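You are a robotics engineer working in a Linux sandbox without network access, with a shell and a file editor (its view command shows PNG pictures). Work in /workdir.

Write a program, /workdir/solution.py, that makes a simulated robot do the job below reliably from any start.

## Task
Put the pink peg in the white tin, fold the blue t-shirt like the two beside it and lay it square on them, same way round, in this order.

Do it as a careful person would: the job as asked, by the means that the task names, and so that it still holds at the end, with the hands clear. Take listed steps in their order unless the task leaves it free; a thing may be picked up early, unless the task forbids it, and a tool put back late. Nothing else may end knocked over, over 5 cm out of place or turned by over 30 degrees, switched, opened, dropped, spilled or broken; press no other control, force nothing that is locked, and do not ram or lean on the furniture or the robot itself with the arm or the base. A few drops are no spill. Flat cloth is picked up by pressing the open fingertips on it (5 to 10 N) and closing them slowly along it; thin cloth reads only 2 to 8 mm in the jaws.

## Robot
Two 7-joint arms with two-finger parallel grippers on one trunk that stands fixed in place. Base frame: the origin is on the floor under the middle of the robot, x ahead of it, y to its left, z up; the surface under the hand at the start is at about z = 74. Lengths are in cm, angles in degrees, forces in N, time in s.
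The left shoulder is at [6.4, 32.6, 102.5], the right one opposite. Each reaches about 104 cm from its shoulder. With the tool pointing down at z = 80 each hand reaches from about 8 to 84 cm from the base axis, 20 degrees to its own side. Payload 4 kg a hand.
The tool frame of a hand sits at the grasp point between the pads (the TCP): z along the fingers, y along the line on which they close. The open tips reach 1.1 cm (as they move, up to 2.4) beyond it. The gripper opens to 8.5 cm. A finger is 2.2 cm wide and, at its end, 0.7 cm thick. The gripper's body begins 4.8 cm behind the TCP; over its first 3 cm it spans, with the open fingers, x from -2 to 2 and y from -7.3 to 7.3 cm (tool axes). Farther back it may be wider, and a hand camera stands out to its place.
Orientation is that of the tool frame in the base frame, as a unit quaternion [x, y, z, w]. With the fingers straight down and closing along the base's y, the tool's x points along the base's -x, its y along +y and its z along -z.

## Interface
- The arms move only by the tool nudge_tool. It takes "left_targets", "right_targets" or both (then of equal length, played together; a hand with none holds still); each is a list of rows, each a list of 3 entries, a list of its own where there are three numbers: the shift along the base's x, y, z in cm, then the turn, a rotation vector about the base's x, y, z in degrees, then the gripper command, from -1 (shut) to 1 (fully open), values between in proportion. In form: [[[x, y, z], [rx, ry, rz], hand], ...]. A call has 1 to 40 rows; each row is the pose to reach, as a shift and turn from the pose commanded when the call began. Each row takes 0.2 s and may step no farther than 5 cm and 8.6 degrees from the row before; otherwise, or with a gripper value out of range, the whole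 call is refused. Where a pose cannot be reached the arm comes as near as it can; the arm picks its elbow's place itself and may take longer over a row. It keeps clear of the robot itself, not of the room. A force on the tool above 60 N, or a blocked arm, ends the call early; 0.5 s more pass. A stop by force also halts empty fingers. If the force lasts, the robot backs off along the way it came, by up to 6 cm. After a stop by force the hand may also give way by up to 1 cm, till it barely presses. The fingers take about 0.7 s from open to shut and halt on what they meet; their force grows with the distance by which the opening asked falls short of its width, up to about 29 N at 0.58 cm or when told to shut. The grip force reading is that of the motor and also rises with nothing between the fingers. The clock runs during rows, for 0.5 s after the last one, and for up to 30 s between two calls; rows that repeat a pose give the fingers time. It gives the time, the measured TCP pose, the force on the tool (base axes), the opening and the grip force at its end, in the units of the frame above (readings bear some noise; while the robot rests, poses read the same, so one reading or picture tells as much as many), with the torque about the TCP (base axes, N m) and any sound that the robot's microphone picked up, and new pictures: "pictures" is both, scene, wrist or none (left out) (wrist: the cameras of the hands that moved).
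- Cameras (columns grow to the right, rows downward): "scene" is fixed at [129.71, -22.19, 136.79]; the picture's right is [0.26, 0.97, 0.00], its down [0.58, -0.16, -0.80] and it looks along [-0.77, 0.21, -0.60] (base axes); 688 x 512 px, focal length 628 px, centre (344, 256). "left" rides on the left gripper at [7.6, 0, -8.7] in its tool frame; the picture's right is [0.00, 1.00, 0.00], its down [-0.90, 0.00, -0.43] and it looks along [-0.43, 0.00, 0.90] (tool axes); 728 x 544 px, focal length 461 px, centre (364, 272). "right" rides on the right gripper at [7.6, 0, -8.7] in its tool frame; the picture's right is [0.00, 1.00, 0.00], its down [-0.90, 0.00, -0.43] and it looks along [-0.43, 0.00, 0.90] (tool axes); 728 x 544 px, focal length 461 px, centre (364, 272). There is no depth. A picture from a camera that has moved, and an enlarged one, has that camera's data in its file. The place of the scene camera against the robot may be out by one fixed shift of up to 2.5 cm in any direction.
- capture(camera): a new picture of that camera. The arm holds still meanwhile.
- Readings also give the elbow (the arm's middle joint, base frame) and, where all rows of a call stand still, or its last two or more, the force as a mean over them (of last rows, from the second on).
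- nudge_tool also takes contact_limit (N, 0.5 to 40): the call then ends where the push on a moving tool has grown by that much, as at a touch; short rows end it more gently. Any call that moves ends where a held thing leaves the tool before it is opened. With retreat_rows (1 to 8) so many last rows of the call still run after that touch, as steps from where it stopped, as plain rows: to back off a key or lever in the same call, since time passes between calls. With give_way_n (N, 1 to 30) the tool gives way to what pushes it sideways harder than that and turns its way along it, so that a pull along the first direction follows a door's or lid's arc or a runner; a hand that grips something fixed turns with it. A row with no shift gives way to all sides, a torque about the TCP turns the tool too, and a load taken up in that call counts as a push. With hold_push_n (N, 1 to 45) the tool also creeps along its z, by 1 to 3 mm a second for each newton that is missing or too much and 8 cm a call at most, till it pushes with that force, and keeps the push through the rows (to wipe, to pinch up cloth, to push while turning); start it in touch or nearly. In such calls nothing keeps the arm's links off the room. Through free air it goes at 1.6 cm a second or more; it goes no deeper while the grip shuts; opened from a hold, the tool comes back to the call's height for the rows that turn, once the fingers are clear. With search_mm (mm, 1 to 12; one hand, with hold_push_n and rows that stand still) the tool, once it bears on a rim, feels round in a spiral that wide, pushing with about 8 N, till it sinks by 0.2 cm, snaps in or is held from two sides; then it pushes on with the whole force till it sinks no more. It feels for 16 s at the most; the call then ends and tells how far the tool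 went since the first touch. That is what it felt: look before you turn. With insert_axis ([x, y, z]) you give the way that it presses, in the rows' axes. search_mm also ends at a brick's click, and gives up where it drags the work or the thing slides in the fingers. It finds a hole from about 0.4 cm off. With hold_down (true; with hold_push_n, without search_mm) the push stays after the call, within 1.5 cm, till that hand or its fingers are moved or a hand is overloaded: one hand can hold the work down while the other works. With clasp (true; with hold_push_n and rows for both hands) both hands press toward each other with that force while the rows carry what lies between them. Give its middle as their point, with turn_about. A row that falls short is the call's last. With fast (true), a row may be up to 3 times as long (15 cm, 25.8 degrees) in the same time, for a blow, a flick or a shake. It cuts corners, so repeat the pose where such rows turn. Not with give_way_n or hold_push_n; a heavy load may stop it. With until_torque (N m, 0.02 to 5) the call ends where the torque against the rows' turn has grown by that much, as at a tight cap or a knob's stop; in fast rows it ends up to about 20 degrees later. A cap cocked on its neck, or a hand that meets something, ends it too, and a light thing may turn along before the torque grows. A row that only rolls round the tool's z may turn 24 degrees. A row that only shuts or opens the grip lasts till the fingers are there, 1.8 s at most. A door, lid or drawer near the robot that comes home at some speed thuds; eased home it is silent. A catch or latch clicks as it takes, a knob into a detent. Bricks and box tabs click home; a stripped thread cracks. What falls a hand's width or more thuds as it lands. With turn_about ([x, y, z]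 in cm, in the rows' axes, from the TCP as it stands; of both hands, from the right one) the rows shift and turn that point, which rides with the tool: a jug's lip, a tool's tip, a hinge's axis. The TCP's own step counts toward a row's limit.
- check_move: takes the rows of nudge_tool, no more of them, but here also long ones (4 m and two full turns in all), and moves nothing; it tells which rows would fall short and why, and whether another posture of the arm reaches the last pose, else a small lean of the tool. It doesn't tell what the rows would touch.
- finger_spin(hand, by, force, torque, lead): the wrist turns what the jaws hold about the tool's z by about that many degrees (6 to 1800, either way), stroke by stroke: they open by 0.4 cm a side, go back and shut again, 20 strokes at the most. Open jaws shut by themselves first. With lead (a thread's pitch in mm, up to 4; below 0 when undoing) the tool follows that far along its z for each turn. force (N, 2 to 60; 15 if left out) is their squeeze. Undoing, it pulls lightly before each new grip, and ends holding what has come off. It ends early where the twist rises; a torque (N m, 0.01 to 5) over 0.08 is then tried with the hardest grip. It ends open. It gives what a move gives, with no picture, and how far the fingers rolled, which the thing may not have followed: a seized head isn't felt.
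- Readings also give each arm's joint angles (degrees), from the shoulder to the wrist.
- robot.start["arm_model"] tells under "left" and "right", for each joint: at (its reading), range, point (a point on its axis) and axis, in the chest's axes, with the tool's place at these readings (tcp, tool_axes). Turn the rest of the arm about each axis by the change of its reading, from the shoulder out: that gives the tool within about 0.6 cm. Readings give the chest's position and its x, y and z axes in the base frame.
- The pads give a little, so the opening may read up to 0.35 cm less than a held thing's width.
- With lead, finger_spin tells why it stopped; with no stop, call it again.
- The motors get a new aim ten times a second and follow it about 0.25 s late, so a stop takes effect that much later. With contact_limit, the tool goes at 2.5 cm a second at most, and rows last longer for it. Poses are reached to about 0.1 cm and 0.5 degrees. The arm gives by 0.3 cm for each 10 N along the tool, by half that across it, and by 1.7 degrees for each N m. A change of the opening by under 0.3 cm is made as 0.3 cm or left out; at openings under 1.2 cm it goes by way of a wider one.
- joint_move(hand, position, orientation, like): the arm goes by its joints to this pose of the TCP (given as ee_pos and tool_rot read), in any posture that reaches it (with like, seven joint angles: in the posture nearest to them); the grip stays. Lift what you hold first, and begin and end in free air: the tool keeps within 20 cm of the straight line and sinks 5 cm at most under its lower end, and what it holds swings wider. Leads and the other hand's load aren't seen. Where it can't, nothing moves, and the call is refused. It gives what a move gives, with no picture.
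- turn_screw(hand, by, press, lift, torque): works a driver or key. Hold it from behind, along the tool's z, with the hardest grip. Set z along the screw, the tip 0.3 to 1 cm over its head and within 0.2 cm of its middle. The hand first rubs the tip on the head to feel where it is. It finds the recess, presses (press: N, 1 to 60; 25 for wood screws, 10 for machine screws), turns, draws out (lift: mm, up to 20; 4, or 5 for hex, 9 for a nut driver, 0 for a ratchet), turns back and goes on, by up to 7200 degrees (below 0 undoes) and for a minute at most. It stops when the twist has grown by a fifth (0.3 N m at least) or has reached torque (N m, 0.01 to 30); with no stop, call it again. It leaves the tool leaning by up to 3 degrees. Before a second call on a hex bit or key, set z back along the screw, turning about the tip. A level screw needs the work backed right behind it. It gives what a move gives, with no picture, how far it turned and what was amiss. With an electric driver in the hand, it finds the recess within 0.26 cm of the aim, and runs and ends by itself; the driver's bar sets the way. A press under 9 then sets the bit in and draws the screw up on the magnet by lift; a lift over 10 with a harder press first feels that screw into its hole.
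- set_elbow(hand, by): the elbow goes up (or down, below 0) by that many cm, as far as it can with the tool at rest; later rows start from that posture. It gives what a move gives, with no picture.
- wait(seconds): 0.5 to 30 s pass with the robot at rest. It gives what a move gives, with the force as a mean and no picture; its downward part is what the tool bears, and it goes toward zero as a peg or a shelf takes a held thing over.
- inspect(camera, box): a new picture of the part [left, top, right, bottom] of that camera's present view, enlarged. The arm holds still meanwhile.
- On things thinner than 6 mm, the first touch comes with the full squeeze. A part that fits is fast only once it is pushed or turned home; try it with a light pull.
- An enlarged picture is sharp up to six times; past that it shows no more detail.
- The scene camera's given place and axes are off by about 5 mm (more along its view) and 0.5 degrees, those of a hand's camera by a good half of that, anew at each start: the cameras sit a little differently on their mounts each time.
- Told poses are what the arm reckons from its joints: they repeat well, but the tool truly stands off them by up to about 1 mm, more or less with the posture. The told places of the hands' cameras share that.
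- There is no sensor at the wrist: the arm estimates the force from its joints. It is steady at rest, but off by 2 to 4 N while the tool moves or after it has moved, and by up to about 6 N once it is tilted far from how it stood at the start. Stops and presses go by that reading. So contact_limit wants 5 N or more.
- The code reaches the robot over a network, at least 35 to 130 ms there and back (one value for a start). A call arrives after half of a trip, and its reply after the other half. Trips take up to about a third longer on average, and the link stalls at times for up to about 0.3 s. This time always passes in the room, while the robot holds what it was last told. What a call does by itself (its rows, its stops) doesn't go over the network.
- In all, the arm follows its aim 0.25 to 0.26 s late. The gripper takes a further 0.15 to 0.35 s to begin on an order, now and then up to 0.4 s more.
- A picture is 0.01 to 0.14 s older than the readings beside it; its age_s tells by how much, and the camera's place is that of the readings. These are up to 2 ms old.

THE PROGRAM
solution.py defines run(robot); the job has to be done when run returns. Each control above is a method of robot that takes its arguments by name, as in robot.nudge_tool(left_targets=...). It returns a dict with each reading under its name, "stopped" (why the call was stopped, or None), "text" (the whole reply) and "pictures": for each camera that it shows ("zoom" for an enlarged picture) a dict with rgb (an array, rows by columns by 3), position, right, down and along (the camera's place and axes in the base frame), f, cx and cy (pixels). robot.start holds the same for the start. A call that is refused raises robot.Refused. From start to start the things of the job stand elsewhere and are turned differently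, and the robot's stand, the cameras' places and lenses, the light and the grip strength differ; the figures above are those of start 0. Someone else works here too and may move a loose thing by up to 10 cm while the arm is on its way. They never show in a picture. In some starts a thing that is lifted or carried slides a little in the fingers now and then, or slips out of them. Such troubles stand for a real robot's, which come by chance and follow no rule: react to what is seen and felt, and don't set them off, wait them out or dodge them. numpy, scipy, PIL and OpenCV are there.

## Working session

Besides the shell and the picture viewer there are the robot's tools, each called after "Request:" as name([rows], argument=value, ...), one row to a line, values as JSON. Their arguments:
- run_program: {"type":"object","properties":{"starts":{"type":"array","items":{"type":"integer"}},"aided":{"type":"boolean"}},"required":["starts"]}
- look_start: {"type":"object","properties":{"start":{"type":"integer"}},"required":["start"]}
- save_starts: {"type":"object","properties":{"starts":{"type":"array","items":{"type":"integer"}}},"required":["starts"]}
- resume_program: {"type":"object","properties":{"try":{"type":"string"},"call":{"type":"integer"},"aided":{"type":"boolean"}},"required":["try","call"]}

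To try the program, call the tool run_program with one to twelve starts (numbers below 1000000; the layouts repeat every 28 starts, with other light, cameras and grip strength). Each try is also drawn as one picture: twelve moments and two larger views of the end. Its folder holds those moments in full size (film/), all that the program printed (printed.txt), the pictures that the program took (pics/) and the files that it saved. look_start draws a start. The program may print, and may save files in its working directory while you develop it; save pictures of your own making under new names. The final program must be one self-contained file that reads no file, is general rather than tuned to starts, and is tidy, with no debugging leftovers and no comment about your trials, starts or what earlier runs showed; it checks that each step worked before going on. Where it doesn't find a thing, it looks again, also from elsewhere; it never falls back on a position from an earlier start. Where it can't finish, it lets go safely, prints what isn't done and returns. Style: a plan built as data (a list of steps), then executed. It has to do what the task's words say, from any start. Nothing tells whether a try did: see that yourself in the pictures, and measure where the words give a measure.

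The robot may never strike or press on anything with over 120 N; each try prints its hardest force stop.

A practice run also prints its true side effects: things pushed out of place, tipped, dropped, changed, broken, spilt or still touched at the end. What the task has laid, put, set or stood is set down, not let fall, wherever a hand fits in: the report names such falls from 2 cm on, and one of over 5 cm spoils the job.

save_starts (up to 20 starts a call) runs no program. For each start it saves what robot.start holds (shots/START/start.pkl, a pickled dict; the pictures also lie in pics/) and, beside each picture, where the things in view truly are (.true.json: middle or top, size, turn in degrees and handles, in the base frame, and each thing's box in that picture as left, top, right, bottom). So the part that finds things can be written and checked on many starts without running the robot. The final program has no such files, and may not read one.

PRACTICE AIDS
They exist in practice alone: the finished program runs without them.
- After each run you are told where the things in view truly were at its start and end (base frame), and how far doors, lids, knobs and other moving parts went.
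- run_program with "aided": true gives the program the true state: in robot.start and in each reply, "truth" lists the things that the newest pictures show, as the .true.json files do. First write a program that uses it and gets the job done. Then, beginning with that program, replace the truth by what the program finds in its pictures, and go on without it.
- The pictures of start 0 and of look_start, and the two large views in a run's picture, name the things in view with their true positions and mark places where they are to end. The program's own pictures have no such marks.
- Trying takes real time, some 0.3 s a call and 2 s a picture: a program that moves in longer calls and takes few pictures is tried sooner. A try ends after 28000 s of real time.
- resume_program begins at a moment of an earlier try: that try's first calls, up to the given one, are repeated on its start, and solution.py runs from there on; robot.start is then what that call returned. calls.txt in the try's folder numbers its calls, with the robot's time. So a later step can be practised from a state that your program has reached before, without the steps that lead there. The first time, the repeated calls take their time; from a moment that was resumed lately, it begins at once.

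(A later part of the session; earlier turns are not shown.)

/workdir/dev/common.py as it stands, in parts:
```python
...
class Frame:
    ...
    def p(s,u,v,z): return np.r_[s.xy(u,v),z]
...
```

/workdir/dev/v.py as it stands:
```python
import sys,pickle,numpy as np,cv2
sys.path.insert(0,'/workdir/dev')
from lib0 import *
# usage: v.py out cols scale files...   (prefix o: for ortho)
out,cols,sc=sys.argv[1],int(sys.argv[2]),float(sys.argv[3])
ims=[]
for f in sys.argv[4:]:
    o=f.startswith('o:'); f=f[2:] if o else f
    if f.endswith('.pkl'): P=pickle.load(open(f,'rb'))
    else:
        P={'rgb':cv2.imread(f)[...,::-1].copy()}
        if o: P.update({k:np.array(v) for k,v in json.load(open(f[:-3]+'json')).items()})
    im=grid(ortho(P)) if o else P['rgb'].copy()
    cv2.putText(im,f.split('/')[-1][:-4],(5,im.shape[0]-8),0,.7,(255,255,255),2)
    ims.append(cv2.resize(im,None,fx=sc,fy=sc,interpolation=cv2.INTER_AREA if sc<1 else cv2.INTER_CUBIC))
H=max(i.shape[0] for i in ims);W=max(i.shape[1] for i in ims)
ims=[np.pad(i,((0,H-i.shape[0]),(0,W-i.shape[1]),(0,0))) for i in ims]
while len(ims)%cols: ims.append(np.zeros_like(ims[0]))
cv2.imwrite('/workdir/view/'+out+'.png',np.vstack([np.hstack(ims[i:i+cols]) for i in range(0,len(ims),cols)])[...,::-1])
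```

```bash
cd /workdir; ls runs/007_start26 runs/007_start26/film runs/007_start26/pics; cat runs/007_start26/log.txt | cut -c1-260 | head -70; cat runs/007_start26/calls.txt | head -50
```

```text
runs/007_start26:
c_scene.pkl
calls.txt
d_scene.pkl
film
film.png
h_scene.pkl
log.txt
pics
printed.txt
q0_left.pkl
q0_right.pkl
q1_left.pkl
q1_right.pkl
r0_left.pkl
r0_right.pkl
r1_left.pkl
r1_right.pkl
s1_left.pkl
s2_left.pkl
s3_left.pkl
s4_right.pkl
s4_scene.pkl
solution.py
t0_left.pkl
t0_right.pkl
t1_left.pkl
t1_right.pkl

runs/007_start26/film:
00_0s.png
01_17s.png
02_28s.png
03_37s.png
04_50s.png
05_63s.png
06_78s.png
07_91s.png
08_105s.png
09_105s.png
10_115s.png
11_115s.png

runs/007_start26/pics:
000_left.json
000_left.png
000_right.json
000_right.png
000_scene.json
000_scene.png
019_left.json
019_left.png
024_left.json
024_left.png
025_right.json
025_right.png
028_left.json
028_left.png
029_right.json
029_right.png
034_left.json
034_left.png
039_left.json
039_left.png
040_right.json
040_right.png
043_left.json
043_left.png
044_right.json
044_right.png
046_scene.json
046_scene.png
049_left.json
049_left.png
054_left.json
054_left.png
055_right.json
055_right.png
058_left.json
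058_left.png
059_right.json
059_right.png
062_scene.json
062_scene.png
064_scene.json
064_scene.png
068_right.json
068_right.png
069_scene.json
069_scene.png
[jm] t=8.3 stop=None | l p=[52.0, 30.0, 112.0] F=[0.4, -0.4, -0.2] w=8.52 j=[-25, 8, -35, 89, 8, 65, -11] | r p=[51.3, -17.9, 104.6] F=[0.3, -0.1, 2.1] w=8.52 j=[-8, 30, -46, 75, 21, 83, 144]
[jm] t=16.9 stop=None | l p=[52.0, 30.0, 112.0] F=[-0.6, -0.7, -0.8] w=8.52 j=[-25, 8, -35, 89, 8, 65, -11] | r p=[52.0, -30.0, 112.0] F=[0.0, 1.6, 1.7] w=8.52 j=[-22, 8, -31, 90, 7, 64, -10]
[above] t=22.6 stop=None | l p=[69.3, -6.6, 85.7] F=[0.9, -1.0, 0.5] w=3.48 j=[19, 81, -97, 30, 93, 91, -8] | r p=[46.6, 6.1, 85.6] F=[0.2, -0.4, 1.3] w=3.48 j=[29, 48, -29, 76, 24, 62, -74]
[low] t=23.9 stop=None | l p=[69.4, -6.8, 77.2] F=[0.1, 0.4, 0.7] w=3.48 j=[17, 88, -96, 36, 95, 85, -11] | r p=[46.6, 6.0, 76.9] F=[-1.3, 1.0, 1.6] w=3.48 j=[30, 55, -26, 79, 26, 52, -75]
[press] t=25.1 stop=None | l p=[69.4, -6.8, 76.6] F=[0.8, -0.3, 0.0] w=3.48 j=[17, 89, -95, 36, 95, 84, -11] | r p=[46.7, 6.1, 76.5] F=[-0.7, 0.4, 4.3] w=3.48 j=[30, 55, -26, 80, 26, 51, -75]
[close] t=26.7 stop=None | l p=[69.4, -7.0, 76.6] F=[2.4, -2.2, 8.8] w=0.28 j=[17, 89, -95, 36, 95, 84, -11] | r p=[46.7, 6.2, 76.6] F=[-0.6, 0.6, 6.7] w=0.36 j=[30, 55, -26, 79, 26, 52, -75]
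frame [56.  11.3] 100
[lift0] t=27.9 stop=None | l p=[68.4, -4.8, 86.1] F=[1.7, 0.3, 0.7] w=0.28 j=[15, 81, -97, 38, 92, 92, -12] | r p=[46.6, 6.0, 82.1] F=[-0.6, 0.1, 1.0] w=0.36 j=[30, 50, -27, 77, 24, 58, -74]
[lift] t=32.1 stop=None | l p=[73.8, 27.2, 124.0] F=[0.3, -0.8, -2.8] w=0.28 j=[-22, 52, -107, 66, 104, 92, -70] | r p=[79.6, -4.8, 118.7] F=[0.0, 3.1, 1.0] w=0.32 j=[13, 44, -38, 37, 44, 65, 8]
[lay] t=36.8 stop=None | l p=[35.7, 21.0, 79.2] F=[2.7, 1.1, 1.1] w=0.28 j=[-25, 79, -95, 127, 78, 87, -128] | r p=[46.7, -11.0, 77.8] F=[0.1, 1.3, 1.1] w=0.32 j=[5, 48, -37, 102, 40, 44, -18]
[fold] t=39.6 stop=None | l p=[56.0, 24.6, 77.1] F=[-0.1, -1.5, 0.9] w=0.28 j=[-27, 86, -92, 92, 86, 92, -90] | r p=[53.8, -9.9, 77.3] F=[-0.1, 0.7, 1.4] w=0.32 j=[5, 54, -37, 87, 39, 52, -11]
[open] t=41.0 stop=None | l p=[56.0, 24.6, 77.2] F=[0.1, -1.3, 0.3] w=3.96 j=[-27, 86, -92, 92, 86, 92, -90] | r p=[53.8, -9.9, 77.4] F=[-0.1, 0.5, 1.0] w=4.04 j=[5, 54, -37, 87, 39, 52, -11]
[away] t=44.6 stop=None | l p=[50.1, 13.4, 118.9] F=[-0.5, -0.5, -1.8] w=8.48 j=[-18, 37, -104, 77, 63, 100, -68] | r p=[48.0, -31.9, 100.0] F=[0.7, 2.2, 1.2] w=4.04 j=[-34, 12, -42, 108, 12, 49, -13]
   truth s1 {'centre': [58.2, 11.8, 74.6], 'corners': [[43.7, 29.0, 75.1], [50.7, -12.2, 74.5], [74.1, -8.8, 74.2], [72.2, 27.2, 74.6]], 'top_z': 77.2, 'own_corners': [[74.1, -8.8, 74.2], [55.9, -11.3, 75.5], [57.0, 23.8, 75.2], [73.6, 21.8, 74.1]], 'lies_open
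fold1 [  0.01916408 -10.16038899]
far hem -0.7580465638146378 24.3499861250432 tip 28.162266173747494 32.50541595185602 collar 43.58043080536936 3.715979444500731
[above] t=49.2 stop=None | l p=[75.9, 19.8, 85.7] F=[-1.1, 0.3, 0.5] w=3.52 j=[4, 79, -85, 18, 81, 99, 40] | r p=[72.5, -7.8, 85.6] F=[0.2, 0.9, 1.6] w=3.44 j=[16, 74, -45, 18, 43, 93, 71]
[low] t=50.4 stop=None | l p=[75.9, 19.9, 76.9] F=[1.6, -2.2, -0.6] w=3.52 j=[0, 86, -85, 27, 84, 92, 34] | r p=[72.6, -7.7, 77.0] F=[0.8, 0.1, 1.6] w=3.44 j=[13, 78, -43, 27, 43, 82, 68]
[press] t=51.6 stop=None | l p=[76.0, 19.9, 76.5] F=[-0.5, -2.2, 6.3] w=3.56 j=[0, 86, -85, 27, 84, 91, 34] | r p=[72.5, -7.7, 76.6] F=[0.5, 0.3, 4.4] w=3.44 j=[13, 78, -43, 27, 43, 82, 68]
   truth q0 {'centre': [58.2, 11.7, 74.5], 'corners': [[43.7, 29.0, 75.1], [50.7, -12.2, 74.5], [74.1, -8.8, 74.2], [72.3, 27.1, 74.7]], 'top_z': 77.2, 'own_corners': [[74.1, -8.8, 74.2], [55.9, -11.3, 75.5], [57.0, 23.8, 75.2], [73.6, 21.8, 74.1]], 'lies_open
   truth q0 {'centre': [58.2, 11.7, 74.5], 'corners': [[43.7, 29.0, 75.1], [50.7, -12.2, 74.5], [74.1, -8.8, 74.2], [72.3, 27.1, 74.7]], 'top_z': 77.2, 'own_corners': [[74.1, -8.8, 74.2], [55.9, -11.3, 75.5], [57.0, 23.8, 75.2], [73.6, 21.8, 74.1]], 'lies_open
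[close] t=57.5 stop=None | l p=[75.9, 19.8, 76.6] F=[-0.6, -2.0, 7.7] w=0.44 j=[0, 86, -85, 27, 83, 91, 35] | r p=[72.6, -7.7, 76.6] F=[-1.8, -0.5, 6.6] w=0.28 j=[13, 78, -43, 27, 43, 82, 68]
   truth q1 {'centre': [59.1, 11.7, 74.5], 'corners': [[44.4, 28.8, 75.1], [51.7, -12.5, 74.6], [72.9, -8.9, 74.1], [74.1, 26.5, 74.9]], 'top_z': 77.2, 'own_corners': [[72.9, -8.9, 74.1], [56.9, -11.4, 75.7], [57.8, 23.7, 75.3], [74.5, 22.4, 74.1]], 'lies_open
   truth q1 {'centre': [59.1, 11.7, 74.5], 'corners': [[44.4, 28.8, 75.1], [51.7, -12.5, 74.6], [72.9, -8.9, 74.1], [74.1, 26.5, 74.9]], 'top_z': 77.2, 'own_corners': [[72.9, -8.9, 74.1], [56.9, -11.4, 75.7], [57.8, 23.7, 75.3], [74.5, 22.4, 74.1]], 'lies_open
[fold2] t=61.2 stop=None | l p=[52.2, 16.4, 77.6] F=[-0.3, -0.9, -0.3] w=0.44 j=[-12, 75, -76, 121, 110, 85, -51] | r p=[63.8, -9.0, 77.8] F=[-0.2, 2.5, 1.2] w=0.28 j=[17, 48, -15, 100, 81, 19, -1]
[open] t=62.6 stop=None | l p=[52.1, 16.4, 77.6] F=[0.2, -0.5, 0.3] w=3.04 j=[-12, 75, -76, 121, 110, 85, -51] | r p=[63.8, -9.1, 77.9] F=[0.6, 1.2, 1.4] w=3.0 j=[17, 48, -15, 100, 81, 19, -1]
[away] t=66.2 stop=None | l p=[50.1, 13.3, 119.0] F=[0.7, -1.2, -1.0] w=8.52 j=[-18, 36, -103, 77, 63, 100, -68] | r p=[48.0, -31.9, 100.0] F=[-0.5, 2.1, 1.3] w=3.0 j=[-25, 10, -31, 108, 9, 48, -10]
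   truth s2 {'centre': [55.9, 11.1, 74.8], 'corners': [[44.3, 28.7, 75.1], [51.7, -12.5, 74.5], [68.3, -9.7, 74.2], [61.0, 31.3, 74.4]], 'top_z': 77.6, 'own_corners': [[64.3, -10.4, 76.4], [56.9, -11.4, 75.7], [57.2, 23.9, 74.8], [53.8, 18.8, 77.2]], 'lies_ope
strip [-0.00748177  0.83728878] [-0.02757001 18.8394011 ]
hem -0.9183793907466479 top 43.30720861839098 hw 8.639467999703403
[above] t=69.8 stop=None | l p=[59.3, 31.1, 85.6] F=[0.5, -1.7, 0.2] w=4.0 j=[-32, 72, -87, 82, 71, 89, -59] | r p=[45.3, 28.5, 85.7] F=[-0.2, 1.8, 1.1] w=4.0 j=[48, 57, -29, 60, 42, 52, -43]
[low] t=71.1 stop=None | l p=[59.4, 31.0, 76.9] F=[2.9, -0.9, 1.3] w=4.04 j=[-32, 79, -82, 86, 78, 82, -62] | r p=[45.4, 28.4, 77.2] F=[0.3, 1.7, 1.6] w=4.0 j=[50, 62, -24, 65, 45, 41, -49]
[press] t=72.3 stop=None | l p=[59.5, 31.0, 76.6] F=[0.3, -1.5, 5.4] w=4.04 j=[-32, 79, -81, 86, 78, 82, -62] | r p=[45.5, 28.6, 76.8] F=[-0.8, 1.5, 4.7] w=4.0 j=[50, 63, -24, 65, 45, 41, -49]
   truth r0 {'centre': [55.9, 11.1, 74.8], 'corners': [[44.4, 28.7, 74.9], [51.7, -12.5, 74.5], [68.3, -9.7, 74.2], [61.0, 31.3, 74.6]], 'top_z': 77.5, 'own_corners': [[64.3, -10.4, 76.4], [56.9, -11.4, 75.7], [57.2, 24.0, 74.7], [53.8, 18.9, 77.3]], 'lies_ope
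   truth r0 {'centre': [55.9, 11.1, 74.8], 'corners': [[44.4, 28.7, 74.9], [51.7, -12.5, 74.5], [68.3, -9.7, 74.2], [61.0, 31.3, 74.6]], 'top_z': 77.5, 'own_corners': [[64.3, -10.4, 76.4], [56.9, -11.4, 75.7], [57.2, 24.0, 74.7], [53.8, 18.9, 77.3]], 'lies_ope
[close] t=78.3 stop=None | l p=[59.5, 30.9, 76.8] F=[-1.6, -2.6, 6.2] w=0.36 j=[-32, 79, -81, 86, 78, 82, -62] | r p=[45.7, 28.6, 77.0] F=[-0.6, -1.5, 7.3] w=0.28 j=[50, 63, -24, 64, 45, 42, -48]
   truth r1 {'centre': [55.3, 12.5, 74.8], 'corners': [[44.5, 27.9, 74.7], [50.8, -11.3, 74.7], [67.9, -8.4, 74.2], [59.3, 33.1, 74.2]], 'top_z': 77.4, 'own_corners': [[63.0, -9.5, 76.3], [56.4, -10.3, 74.9], [56.8, 25.6, 74.7], [53.1, 20.6, 77.3]], 'lies_open
   truth r1 {'centre': [55.3, 12.5, 74.8], 'corners': [[44.5, 27.9, 74.7], [50.8, -11.3, 74.7], [67.9, -8.4, 74.2], [59.3, 33.1, 74.2]], 'top_z': 77.4, 'own_corners': [[63.0, -9.5, 76.3], [56.4, -10.3, 74.9], [56.8, 25.6, 74.7], [53.1, 20.6, 77.3]], 'lies_open
[half] t=82.8 stop=None | l p=[65.8, -6.7, 79.0] F=[-0.7, -1.0, 1.6] w=0.16 j=[20, 81, -76, 34, 76, 86, -64] | r p=[51.5, -10.1, 78.6] F=[0.8, 1.3, 1.8] w=0.28 j=[-6, 45, -34, 114, 39, 9, -12]
   truth h {'centre': [57.6, -1.0, 75.4], 'corners': [[47.6, 6.1, 75.5], [50.3, -11.4, 75.7], [67.9, -8.4, 74.2], [63.6, 9.4, 75.5]], 'top_z': 79.0, 'own_corners': [[62.0, -9.5, 75.5], [56.8, -10.1, 74.6], [58.6, -6.5, 74.5], [64.5, 6.6, 76.3]], 'lies_open': 0
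[open] t=84.3 stop=None | l p=[65.9, -6.6, 78.9] F=[0.8, -1.4, -0.5] w=3.48 j=[20, 81, -76, 34, 76, 86, -63] | r p=[51.5, -10.1, 78.6] F=[0.0, 1.8, 0.7] w=3.48 j=[-7, 46, -35, 113, 39, 10, -12]
[away] t=87.2 stop=None | l p=[53.9, 5.3, 119.0] F=[1.1, 0.5, -2.4] w=8.52 j=[2, 40, -91, 62, 69, 102, -66] | r p=[48.0, -32.0, 100.0] F=[0.0, 1.2, 1.0] w=3.48 j=[-42, 14, -52, 108, 16, 49, -17]
   truth s3 {'centre': [57.7, -1.1, 75.4], 'corners': [[47.6, 6.1, 75.4], [51.3, -14.4, 75.1], [67.9, -8.5, 74.1], [63.6, 9.5, 75.4]], 'top_z': 78.9, 'own_corners': [[62.0, -9.6, 75.0], [57.1, -10.1, 74.7], [58.8, -6.5, 74.7], [64.5, 6.7, 76.1]], 'lies_open': 
pack [-0.02893993 -9.28417596] [-0.01991262  8.78590368] -3.6892516132275106 19.802119362801545
[above] t=90.6 stop=None | l p=[66.0, -8.7, 86.1] F=[0.5, -0.8, 1.2] w=6.0 j=[19, 77, -82, 39, 79, 86, -22] | r p=[52.1, -12.5, 86.1] F=[-0.8, 1.6, 0.8] w=6.04 j=[-19, 40, -50, 112, 43, 23, 0]
[low] t=91.9 stop=None | l p=[66.0, -8.6, 77.4] F=[-0.4, -0.4, -0.2] w=6.0 j=[17, 83, -80, 44, 83, 79, -26] | r p=[52.1, -12.5, 77.5] F=[0.5, 1.0, 1.3] w=6.04 j=[-8, 46, -32, 115, 51, 8, -6]
[press] t=93.1 stop=None | l p=[66.2, -8.6, 76.4] F=[1.5, 0.5, 1.1] w=6.0 j=[17, 84, -80, 44, 83, 79, -25] | r p=[52.3, -12.4, 76.8] F=[0.1, 1.3, 1.1] w=6.04 j=[-7, 47, -31, 115, 51, 6, -6]
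   truth t0 {'centre': [57.7, -1.1, 75.4], 'corners': [[47.6, 6.1, 75.5], [51.2, -14.3, 74.9], [67.9, -8.5, 74.1], [63.6, 9.5, 75.3]], 'top_z': 78.8, 'own_corners': [[62.0, -9.6, 75.0], [57.1, -10.0, 74.7], [58.8, -6.5, 74.7], [64.6, 6.5, 76.4]], 'lies_open': 
   truth t0 {'centre': [57.7, -1.1, 75.4], 'corners': [[47.6, 6.1, 75.5], [51.2, -14.3, 74.9], [67.9, -8.5, 74.1], [63.6, 9.5, 75.3]], 'top_z': 78.8, 'own_corners': [[62.0, -9.6, 75.0], [57.1, -10.0, 74.7], [58.8, -6.5, 74.7], [64.6, 6.5, 76.4]], 'lies_open': 
[close] t=99.0 stop=None | l p=[66.1, -8.9, 76.6] F=[-0.3, -0.3, 7.0] w=0.64 j=[17, 84, -80, 44, 82, 78, -25] | r p=[52.9, -12.1, 76.8] F=[2.2, 1.6, 8.6] w=0.76 j=[-5, 47, -29, 114, 51, 5, -7]
   truth t1 {'centre': [58.4, -2.0, 75.5], 'corners': [[48.2, 4.8, 74.5], [51.7, -13.9, 75.2], [67.7, -9.8, 77.0], [64.5, 8.3, 76.1]], 'top_z': 78.4, 'own_corners': [[62.6, -9.0, 75.2], [57.4, -9.8, 74.6], [59.5, -6.8, 74.9], [65.4, 4.8, 76.3]], 'lies_open': 0
   truth t1 {'centre': [58.4, -2.0, 75.5], 'corners': [[48.2, 4.8, 74.5], [51.7, -13.9, 75.2], [67.7, -9.8, 77.0], [64.5, 8.3, 76.1]], 'top_z': 78.4, 'own_corners': [[62.6, -9.0, 75.2], [57.4, -9.8, 74.6], [59.5, -6.8, 74.9], [65.4, 4.8, 76.3]], 'lies_open': 0
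[carry] t=105.1 stop=None | l p=[40.2, -19.2, 104.5] F=[1.6, -3.8, 0.3] w=0.64 j=[25, 57, -87, 57, 59, 90, -98] | r p=[39.7, -33.8, 104.6] F=[-0.2, 5.3, 0.7] w=0.76 j=[-64, 26, -76, 96, 11, 80, 90]
   truth c {'centre': [36.5, -25.6, 96.6], 'corners': [[30.4, -32.8, 91.0], [40.3, -36.1, 103.3], [41.7, -18.7, 104.4], [32.6, -17.8, 92.1]], 'top_z': 105.9, 'own_corners': [[38.2, -22.6, 103.2], [39.2, -28.3, 101.4], [40.2, -26.2, 100.0], [34.9, -18.0, 92.2]]
[put] t=108.4 stop=None | l p=[57.3, -19.6, 81.8] F=[1.1, -4.7, -1.3] w=0.64 j=[25, 80, -80, 40, 69, 78, -76] | r p=[57.3, -34.1, 81.7] F=[-1.3, 4.2, 2.9] w=0.76 j=[-35, 58, -52, 82, 31, 64, 85]
   truth d {'centre': [49.1, -26.0, 79.9], 'corners': [[40.5, -17.4, 79.3], [40.3, -34.9, 79.3], [58.0, -36.4, 80.4], [58.9, -19.1, 81.8]], 'top_z': 83.4, 'own_corners': [[55.4, -22.9, 80.5], [55.8, -28.6, 79.6], [52.6, -26.2, 79.0], [43.8, -17.9, 79.9]], 'lie
[open] t=111.1 stop=None | l p=[57.3, -19.6, 81.8] F=[1.1, 0.0, -1.1] w=4.52 j=[25, 80, -80, 40, 69, 78, -76] | r p=[57.3, -34.1, 81.6] F=[0.2, 0.0, 1.3] w=4.56 j=[-35, 58, -52, 82, 31, 64, 85]
[away] t=114.8 stop=None | l p=[48.0, 25.3, 100.0] F=[0.7, 0.6, -0.5] w=4.52 j=[-40, 52, -104, 106, 64, 86, -71] | r p=[47.1, -26.8, 105.1] F=[-1.2, 1.5, 0.4] w=8.52 j=[-32, 2, -45, 109, 9, 47, -18]
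   truth s4 {'centre': [49.0, -25.9, 79.8], 'corners': [[39.3, -18.3, 79.9], [40.7, -35.5, 79.1], [59.6, -34.9, 78.7], [59.3, -18.6, 80.4]], 'top_z': 83.0, 'own_corners': [[56.2, -23.1, 79.6], [55.7, -27.9, 79.7], [52.5, -26.1, 79.2], [43.7, -17.8, 79.7]], 'li
   truth s4 {'centre': [49.0, -25.9, 79.8], 'corners': [[39.3, -18.3, 79.9], [40.7, -35.5, 79.1], [59.6, -34.9, 78.7], [59.3, -18.6, 80.4]], 'top_z': 83.0, 'own_corners': [[56.2, -23.1, 79.6], [55.7, -27.9, 79.7], [52.5, -26.1, 79.2], [43.7, -17.8, 79.7]], 'li
1 8.3 s joint_move
2 16.9 s joint_move
3 22.6 s nudge_tool
4 23.9 s nudge_tool
5 25.1 s nudge_tool
6 26.7 s nudge_tool
7 27.9 s nudge_tool
8 32.1 s nudge_tool
9 36.8 s nudge_tool
10 39.6 s nudge_tool
11 41.0 s nudge_tool
12 44.6 s nudge_tool
13 44.7 s capture
14 49.2 s nudge_tool
15 50.4 s nudge_tool
16 51.6 s nudge_tool
17 51.7 s capture
18 51.9 s capture
19 57.5 s nudge_tool
20 57.6 s capture
21 57.7 s capture
22 61.2 s nudge_tool
23 62.6 s nudge_tool
24 66.2 s nudge_tool
25 66.3 s capture
26 69.8 s nudge_tool
27 71.1 s nudge_tool
28 72.3 s nudge_tool
29 72.5 s capture
30 72.6 s capture
31 78.3 s nudge_tool
32 78.4 s capture
33 78.6 s capture
34 82.8 s nudge_tool
35 82.9 s capture
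36 84.3 s nudge_tool
37 87.2 s nudge_tool
38 87.3 s capture
39 90.6 s nudge_tool
40 91.9 s nudge_tool
41 93.1 s nudge_tool
42 93.2 s capture
43 93.4 s capture
44 99.0 s nudge_tool
45 99.1 s capture
46 99.2 s capture
47 105.1 s nudge_tool
48 105.2 s capture
49 108.4 s nudge_tool
50 108.5 s capture
```

View /workdir/start0/pics/000_scene.png

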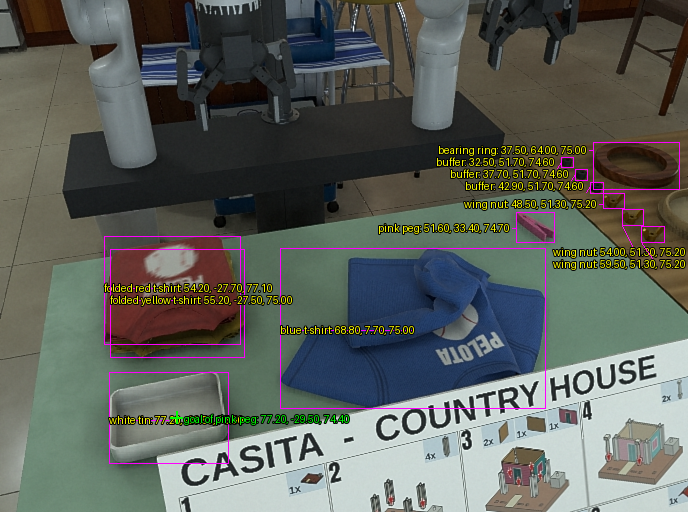

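```bash
cd /workdir; R=runs/007_start26; python dev/v.py out 3 0.8 $R/s1_left.pkl $R/s2_left.pkl $R/s3_left.pkl $R/s4_right.pkl $R/s4_scene.pkl shots/14/pics/000_right.png; ls shots/14 shots/14/pics
```

```text
shots/14:
pics
start.pkl

shots/14/pics:
000_left.json
000_left.png
000_left.true.json
000_right.json
000_right.png
000_right.true.json
000_scene.json
000_scene.png
000_scene.true.json
```

View /workdir/view/out.png

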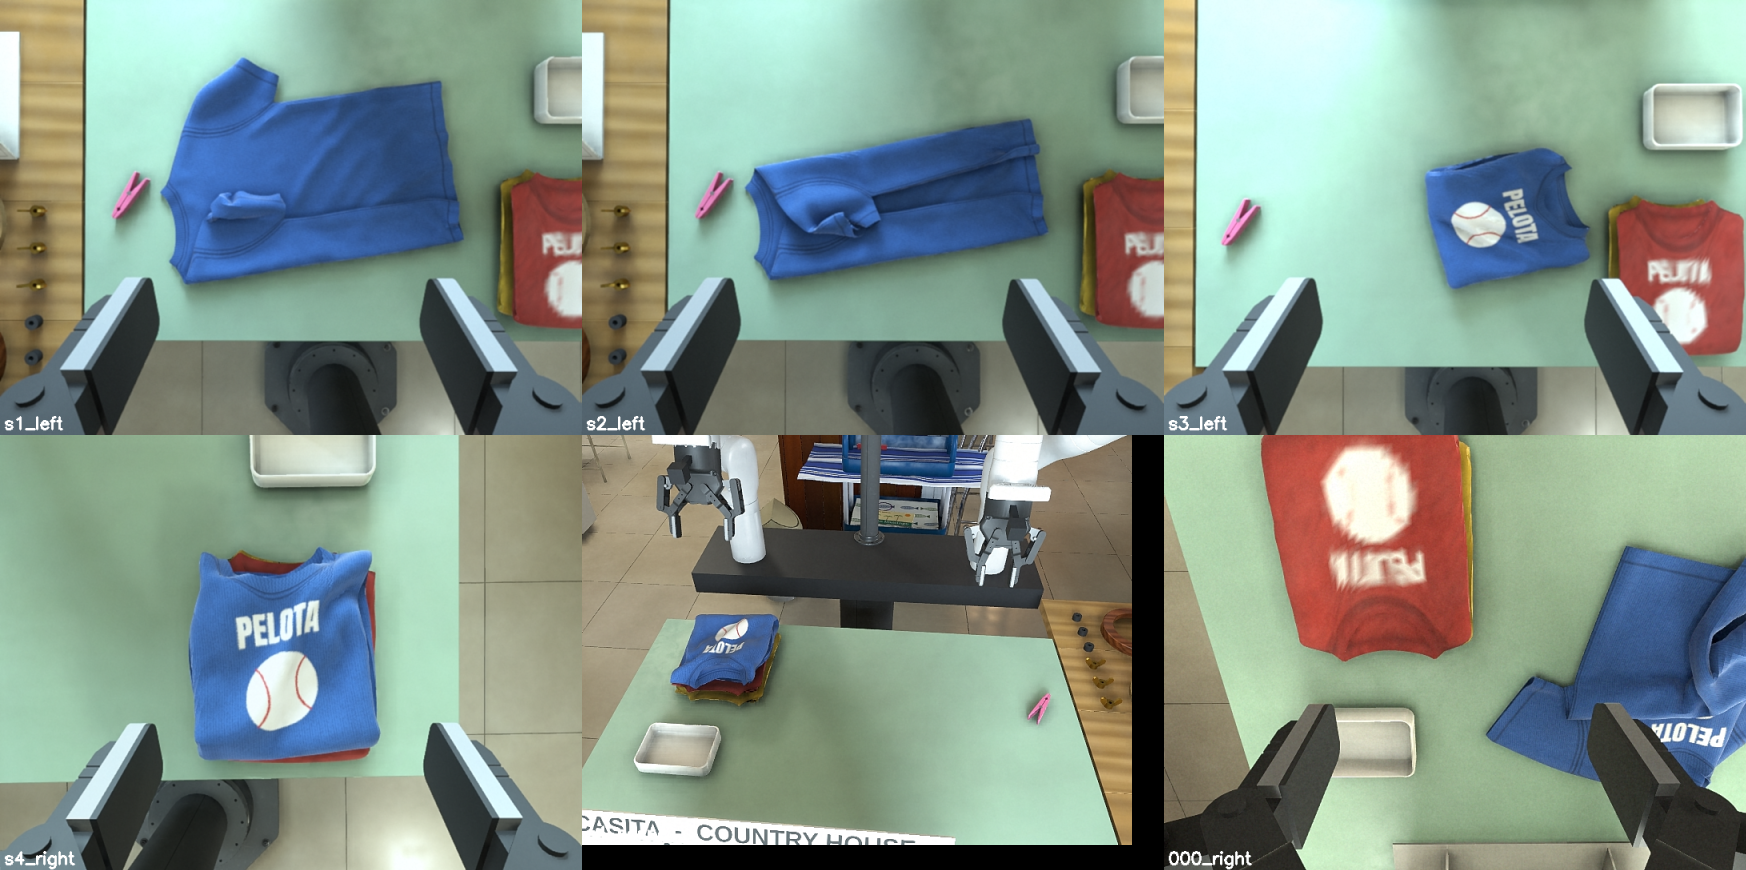

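View /workdir/runs/007_start26/film.png

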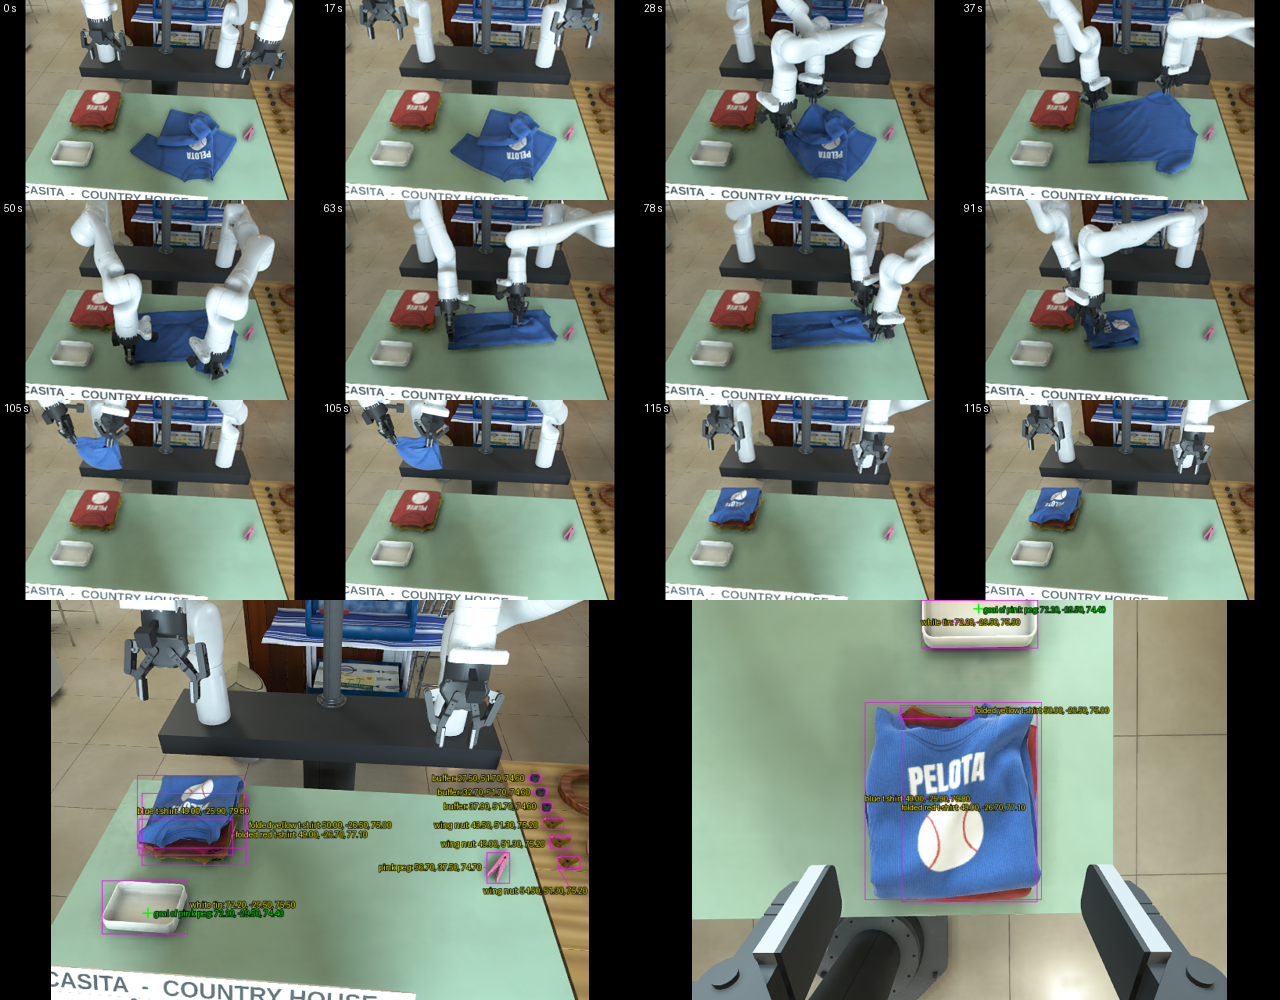

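```bash
cd /workdir; grep -h "truth s4" runs/007_start26/log.txt | head -1; grep -H "stop=" runs/*/log.txt | grep -v "stop=None" | cut -c1-220; cat runs/007_start26/printed.txt | head; python - <<'E'
import pickle,json
D=pickle.load(open('shots/14/start.pkl','rb')); print(D['arm_model']['left']['range'],D['arm_model']['right']['range']); print(D.keys())
import glob
for s in range(28):
    T={}
    for f in glob.glob(f'shots/{s}/pics/*.true.json'):
        for t in json.load(open(f))['truth']: T[t['name']]=t
    tin=T.get('white tin') or T.get('pelota tin'); p=T.get('pink peg',{}); b=T['blue t-shirt']; r=T['folded red t-shirt']
    print(s,'pelota' if 'pelota tin' in T else '',(tin.get('centre') or tin['top'])[:2],tin.get('yaw'),'peg',p.get('centre'),p.get('yaw'),'hem',b['own_corners'][1][:2],'tip',b['own_corners'][2][:2],'red',r['centre'][:2],r['yaw'],b['top_z'])
E
```

```text
   truth s4 {'centre': [49.0, -25.9, 79.8], 'corners': [[39.3, -18.3, 79.9], [40.7, -35.5, 79.1], [59.6, -34.9, 78.7], [59.3, -18.6, 80.4]], 'top_z': 83.0, 'own_corners': [[56.2, -23.1, 79.6], [55.7, -27.9, 79.7], [52.5, -26.1, 79.2], [43.7, -17.8, 79.7]], 'lies_open': 0.23, 'neck': [57.1, -25.4, 78.6]}
runs/007_start138/log.txt:[carry] t=98.6 stop=stopped in row 3 (right hand): the held thing left the tool; the commanded pose is now the measured one | l p=[68.4, -11.9, 81.6] F=[-0.8, 0.0, -0.2] w=0.28 j=[21, 81, -78, 3
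[[-175.0, 175.0], [-126.0, 126.0], [-175.0, 175.0], [2.0, 145.0], [-175.0, 175.0], [-117.0, 117.0], [-175.0, 175.0]] [[-175.0, 175.0], [-126.0, 126.0], [-175.0, 175.0], [2.0, 145.0], [-175.0, 175.0], [-117.0, 117.0], [-175.0, 175.0]]
dict_keys(['stopped', 'text', 't', 'left_ee_pos', 'left_tool_rot', 'left_contact_force', 'left_ft_torque', 'left_gripper_width', 'left_grip_force', 'left_joint angles', 'left_elbow', 'right_ee_pos', 'right_tool_rot', 'right_contact_force', 'right_ft_torque', 'right_gripper_width', 'right_grip_force', 'right_joint angles', 'right_elbow', 'chest position', 'chest axes', 'pictures', 'arm_model'])Traceback (most recent call last):
  File "<stdin>", line 7, in <module>
KeyError: 'truth'
```

```bash
cd /workdir; cat dev/tab.py; python dev/tab.py | cut -c1-230
```

```text
import json,pickle
for s in range(32):
    T={}
    for c in ('scene','left','right'):
        for t in json.load(open(f'shots/{s}/pics/000_{c}.true.json'))['things']: T[t['name']]=t
    b=T['blue t-shirt'];r=T['folded red t-shirt'];y=T['folded yellow t-shirt'];p=T['pink peg'];w=T.get('white tin',{'centre':[0,0],'yaw':0,'foot_top_z':[0]})
    d=pickle.load(open(f'shots/{s}/start.pkl','rb'))
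    print(s,'B',b['centre'][:2],'nk',b['neck'][:2],'R',r['centre'],r['yaw'],'Y',y['centre'][:2],y['yaw'],'P',p['centre'][:2],p['yaw'],'T',w['centre'][:2],w['yaw'],w['foot_top_z'][0], [round(a) for a in d['left_joint angles'][:3]],[round(a) for a in d['right_joint angles'][:3]])
0 B [68.8, 7.7] nk [85.3, 9.7] R [54.2, -27.7, 77.1] -91.0 Y [55.2, -27.5] -94.0 P [51.6, 33.4] -164.0 T [77.2, -29.5] -90.0 74.0 [132, -48, 80] [0, 32, -36]
1 B [61.4, 8.1] nk [77.7, 11.9] R [54.1, -35.2, 77.1] -90.0 Y [55.1, -34.9] -92.0 P [61.0, 29.7] 101.0 T [77.2, -34.5] -90.0 74.0 [-26, 32, -68] [-7, 31, -45]
2 B [68.9, 7.6] nk [85.3, 10.4] R [55.6, -27.5, 77.1] -86.0 Y [56.8, -26.8] -88.0 P [65.0, 33.4] -32.0 T [77.2, -29.5] -90.0 74.0 [-15, 26, -46] [-3, 33, -41]
3 B [68.5, 10.0] nk [84.9, 12.7] R [55.1, -28.2, 77.1] -91.0 Y [56.1, -28.0] -94.0 P [52.5, 28.1] -41.0 T [77.2, -29.5] -90.0 74.0 [1, 12, -25] [-6, 31, -42]
4 B [70.3, 8.1] nk [87.0, 8.9] R [54.7, -27.6, 77.1] -88.0 Y [55.7, -27.1] -90.0 P [53.3, 32.2] -61.0 T [0, 0] 0 0 [-31, 39, -61] [8, 23, -33]
5 B [67.0, 12.4] nk [83.4, 15.4] R [56.2, -31.4, 77.1] -88.0 Y [57.2, -30.9] -90.0 P [58.1, 32.8] 160.0 T [0, 0] 0 0 [-43, 28, -73] [1, 21, -38]
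6 B [67.5, 13.3] nk [83.6, 17.7] R [55.1, -25.9, 77.1] -93.0 Y [56.1, -25.9] -96.0 P [61.1, 40.1] -5.0 T [77.2, -24.5] -90.0 74.0 [36, 29, 66] [-6, 31, -41]
7 B [56.6, 11.2] nk [73.0, 13.9] R [50.4, -27.6, 77.1] -87.0 Y [51.4, -27.0] -90.0 P [51.5, 37.2] 138.0 T [0, 0] 0 0 [-15, 18, -32] [-2, 19, -39]
8 B [66.3, 7.8] nk [83.0, 9.3] R [56.8, -30.0, 77.1] -88.0 Y [57.9, -29.5] -90.0 P [51.4, 27.6] 28.0 T [0, 0] 0 0 [-23, 37, -69] [-19, 20, -58]
9 B [54.5, 13.2] nk [71.2, 14.3] R [52.1, -25.1, 77.1] -86.0 Y [53.3, -24.5] -89.0 P [44.4, 35.5] 174.0 T [0, 0] 0 0 [-33, 27, -63] [13, 19, -24]
10 B [59.8, 6.2] nk [76.1, 9.5] R [56.0, -31.0, 77.1] -77.0 Y [57.0, -29.7] -80.0 P [49.7, 26.2] 93.0 T [0, 0] 0 0 [-23, 39, -70] [1, 21, -39]
11 B [60.4, 13.5] nk [76.9, 16.4] R [55.1, -22.2, 77.1] -88.0 Y [56.2, -21.7] -90.0 P [52.0, 33.2] -168.0 T [0, 0] 0 0 [-19, 22, -44] [8, 21, -32]
12 B [60.3, 14.1] nk [76.9, 16.4] R [51.5, -26.8, 77.1] -89.0 Y [52.5, -26.5] -92.0 P [62.4, 43.1] -47.0 T [72.2, -24.5] -90.0 74.0 [-53, 38, -94] [4, 22, -36]
13 B [62.1, 7.1] nk [78.5, 9.8] R [49.7, -31.4, 77.1] -88.0 Y [50.7, -30.9] -91.0 P [46.5, 33.4] 143.0 T [0, 0] 0 0 [-8, 28, -38] [-16, 15, -49]
14 B [64.6, 3.8] nk [80.9, 7.3] R [48.9, -30.5, 77.1] -89.0 Y [49.9, -30.1] -91.0 P [45.7, 21.8] 33.0 T [72.2, -34.5] -90.0 74.0 [-2, 22, -43] [-25, 33, -66]
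15 B [58.6, 22.8] nk [75.4, 23.4] R [49.9, -18.4, 77.1] -94.0 Y [50.9, -18.4] -96.0 P [58.0, 41.5] 139.0 T [72.2, -19.5] -90.0 74.0 [-47, 39, -90] [6, 22, -33]
16 B [64.1, 9.9] nk [79.6, 16.1] R [55.7, -28.7, 77.1] -94.0 Y [56.7, -28.7] -96.0 P [56.1, 36.2] 125.0 T [0, 0] 0 0 [-31, 44, -67] [2, 21, -38]
17 B [56.2, 16.8] nk [72.6, 19.6] R [51.4, -24.5, 77.1] -89.0 Y [52.4, -24.1] -92.0 P [49.1, 36.6] -92.0 T [72.2, -24.5] -90.0 74.0 [-50, 40, -95] [10, 36, -31]
18 B [57.3, 22.0] nk [73.3, 26.8] R [50.4, -20.0, 77.1] -90.0 Y [51.4, -19.8] -93.0 P [51.7, 45.9] -88.0 T [72.2, -19.5] -90.0 74.0 [24, 22, 46] [14, 36, -25]
19 B [62.3, 1.9] nk [78.8, 4.4] R [56.0, -37.9, 77.1] -90.0 Y [57.0, -37.6] -93.0 P [53.1, 23.4] 76.0 T [77.2, -34.5] -90.0 74.0 [-5, 14, -35] [-27, 31, -66]
20 B [58.8, 15.0] nk [74.8, 19.8] R [50.4, -24.8, 77.1] -95.0 Y [51.4, -25.0] -98.0 P [43.8, 41.9] 113.0 T [72.2, -24.5] -90.0 74.0 [-41, 41, -73] [-1, 31, -37]
21 B [64.1, 1.5] nk [80.6, 4.0] R [55.3, -35.6, 77.1] -85.0 Y [56.5, -34.8] -88.0 P [56.2, 29.8] -163.0 T [77.2, -34.5] -90.0 74.0 [-2, 14, -32] [-23, 32, -64]
22 B [48.8, 12.8] nk [64.9, 17.3] R [46.7, -27.9, 77.1] -91.0 Y [47.7, -27.7] -94.0 P [57.7, 34.3] 83.0 T [67.2, -24.5] -90.0 74.0 [-11, 20, -28] [15, 23, -25]
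23 B [59.3, 14.9] nk [75.4, 19.1] R [51.5, -26.4, 77.1] -81.0 Y [52.6, -25.3] -83.0 P [63.1, 33.1] -174.0 T [72.2, -24.5] -90.0 74.0 [-14, 23, -39] [6, 22, -34]
24 B [55.3, 13.2] nk [71.8, 15.7] R [49.9, -22.1, 77.1] -85.0 Y [51.1, -21.3] -88.0 P [51.6, 41.8] 11.0 T [72.2, -24.5] -90.0 74.0 [-38, 26, -55] [16, 25, -25]
25 B [68.6, 1.8] nk [84.9, 5.3] R [55.6, -32.6, 77.1] -86.0 Y [56.8, -32.0] -89.0 P [47.6, 28.5] -136.0 T [77.2, -34.5] -90.0 74.0 [-28, 26, -58] [-25, 34, -64]
26 B [61.7, 13.7] nk [78.1, 16.7] R [49.0, -26.7, 77.1] -91.0 Y [50.0, -26.5] -94.0 P [56.7, 37.5] 147.0 T [72.2, -29.5] -90.0 74.0 [29, 28, 47] [-8, 30, -46]
27 B [56.2, 4.0] nk [72.8, 4.0] R [51.0, -31.9, 77.1] -100.0 Y [52.0, -32.1] -103.0 P [42.3, 33.9] 159.0 T [72.2, -34.5] -90.0 74.0 [-11, 27, -38] [-26, 33, -64]
28 B [68.8, 7.7] nk [85.3, 9.8] R [54.2, -27.7, 77.1] -91.0 Y [55.2, -27.5] -94.0 P [51.6, 33.5] -164.0 T [0, 0] 0 0 [-23, 22, -48] [1, 22, -39]
29 B [61.4, 8.2] nk [77.7, 12.0] R [54.1, -35.2, 77.1] -90.0 Y [55.1, -34.9] -92.0 P [61.0, 29.7] 101.0 T [77.2, -34.5] -90.0 74.0 [-30, 40, -65] [-16, 32, -51]
30 B [68.9, 7.6] nk [85.3, 10.4] R [55.6, -27.5, 77.1] -86.0 Y [56.8, -26.8] -88.0 P [65.0, 33.4] -32.0 T [0, 0] 0 0 [-14, 29, -45] [9, 20, -29]
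31 B [68.5, 10.0] nk [84.9, 12.7] R [55.1, -28.2, 77.1] -91.0 Y [56.1, -28.0] -94.0 P [52.5, 28.1] -41.0 T [0, 0] 0 0 [-30, 37, -57] [6, 22, -34]
```

```bash
cd /workdir; python dev/v.py out 3 0.75 shots/4/pics/000_scene.png shots/15/pics/000_scene.png shots/15/pics/000_left.png shots/7/pics/000_right.png shots/10/pics/000_scene.png shots/22/pics/000_scene.png; python -c "
import json
for t in json.load(open('shots/4/pics/000_scene.true.json'))['things']:
    if 'tin' in t['name'] or 'peg' in t['name']: print(t)
for t in json.load(open('shots/0/pics/000_scene.true.json'))['things']:
    if 'tin' in t['name']: print(t)"
```

```text
{'name': 'pink peg', 'centre': [53.3, 32.2, 74.7], 'size': [7.4, 2.2, 1.5], 'yaw': -61.0, 'tilt': 0, 'foot_top_z': [74.0, 75.5], 'box': [517, 205, 547, 232]}
{'name': 'pelota tin', 'top': [77.2, -29.5, 74.4], 'size': [12.4, 8.4], 'yaw': -90.0}
{'name': 'pelota tin', 'top': [77.2, -29.5, 74.4], 'size': [12.4, 8.4], 'yaw': -90.0}
{'name': 'white tin', 'centre': [77.2, -29.5, 75.5], 'size': [13.0, 9.0, 3.0], 'yaw': -90.0, 'tilt': 0, 'foot_top_z': [74.0, 77.0], 'box': [109, 372, 228, 463]}
```

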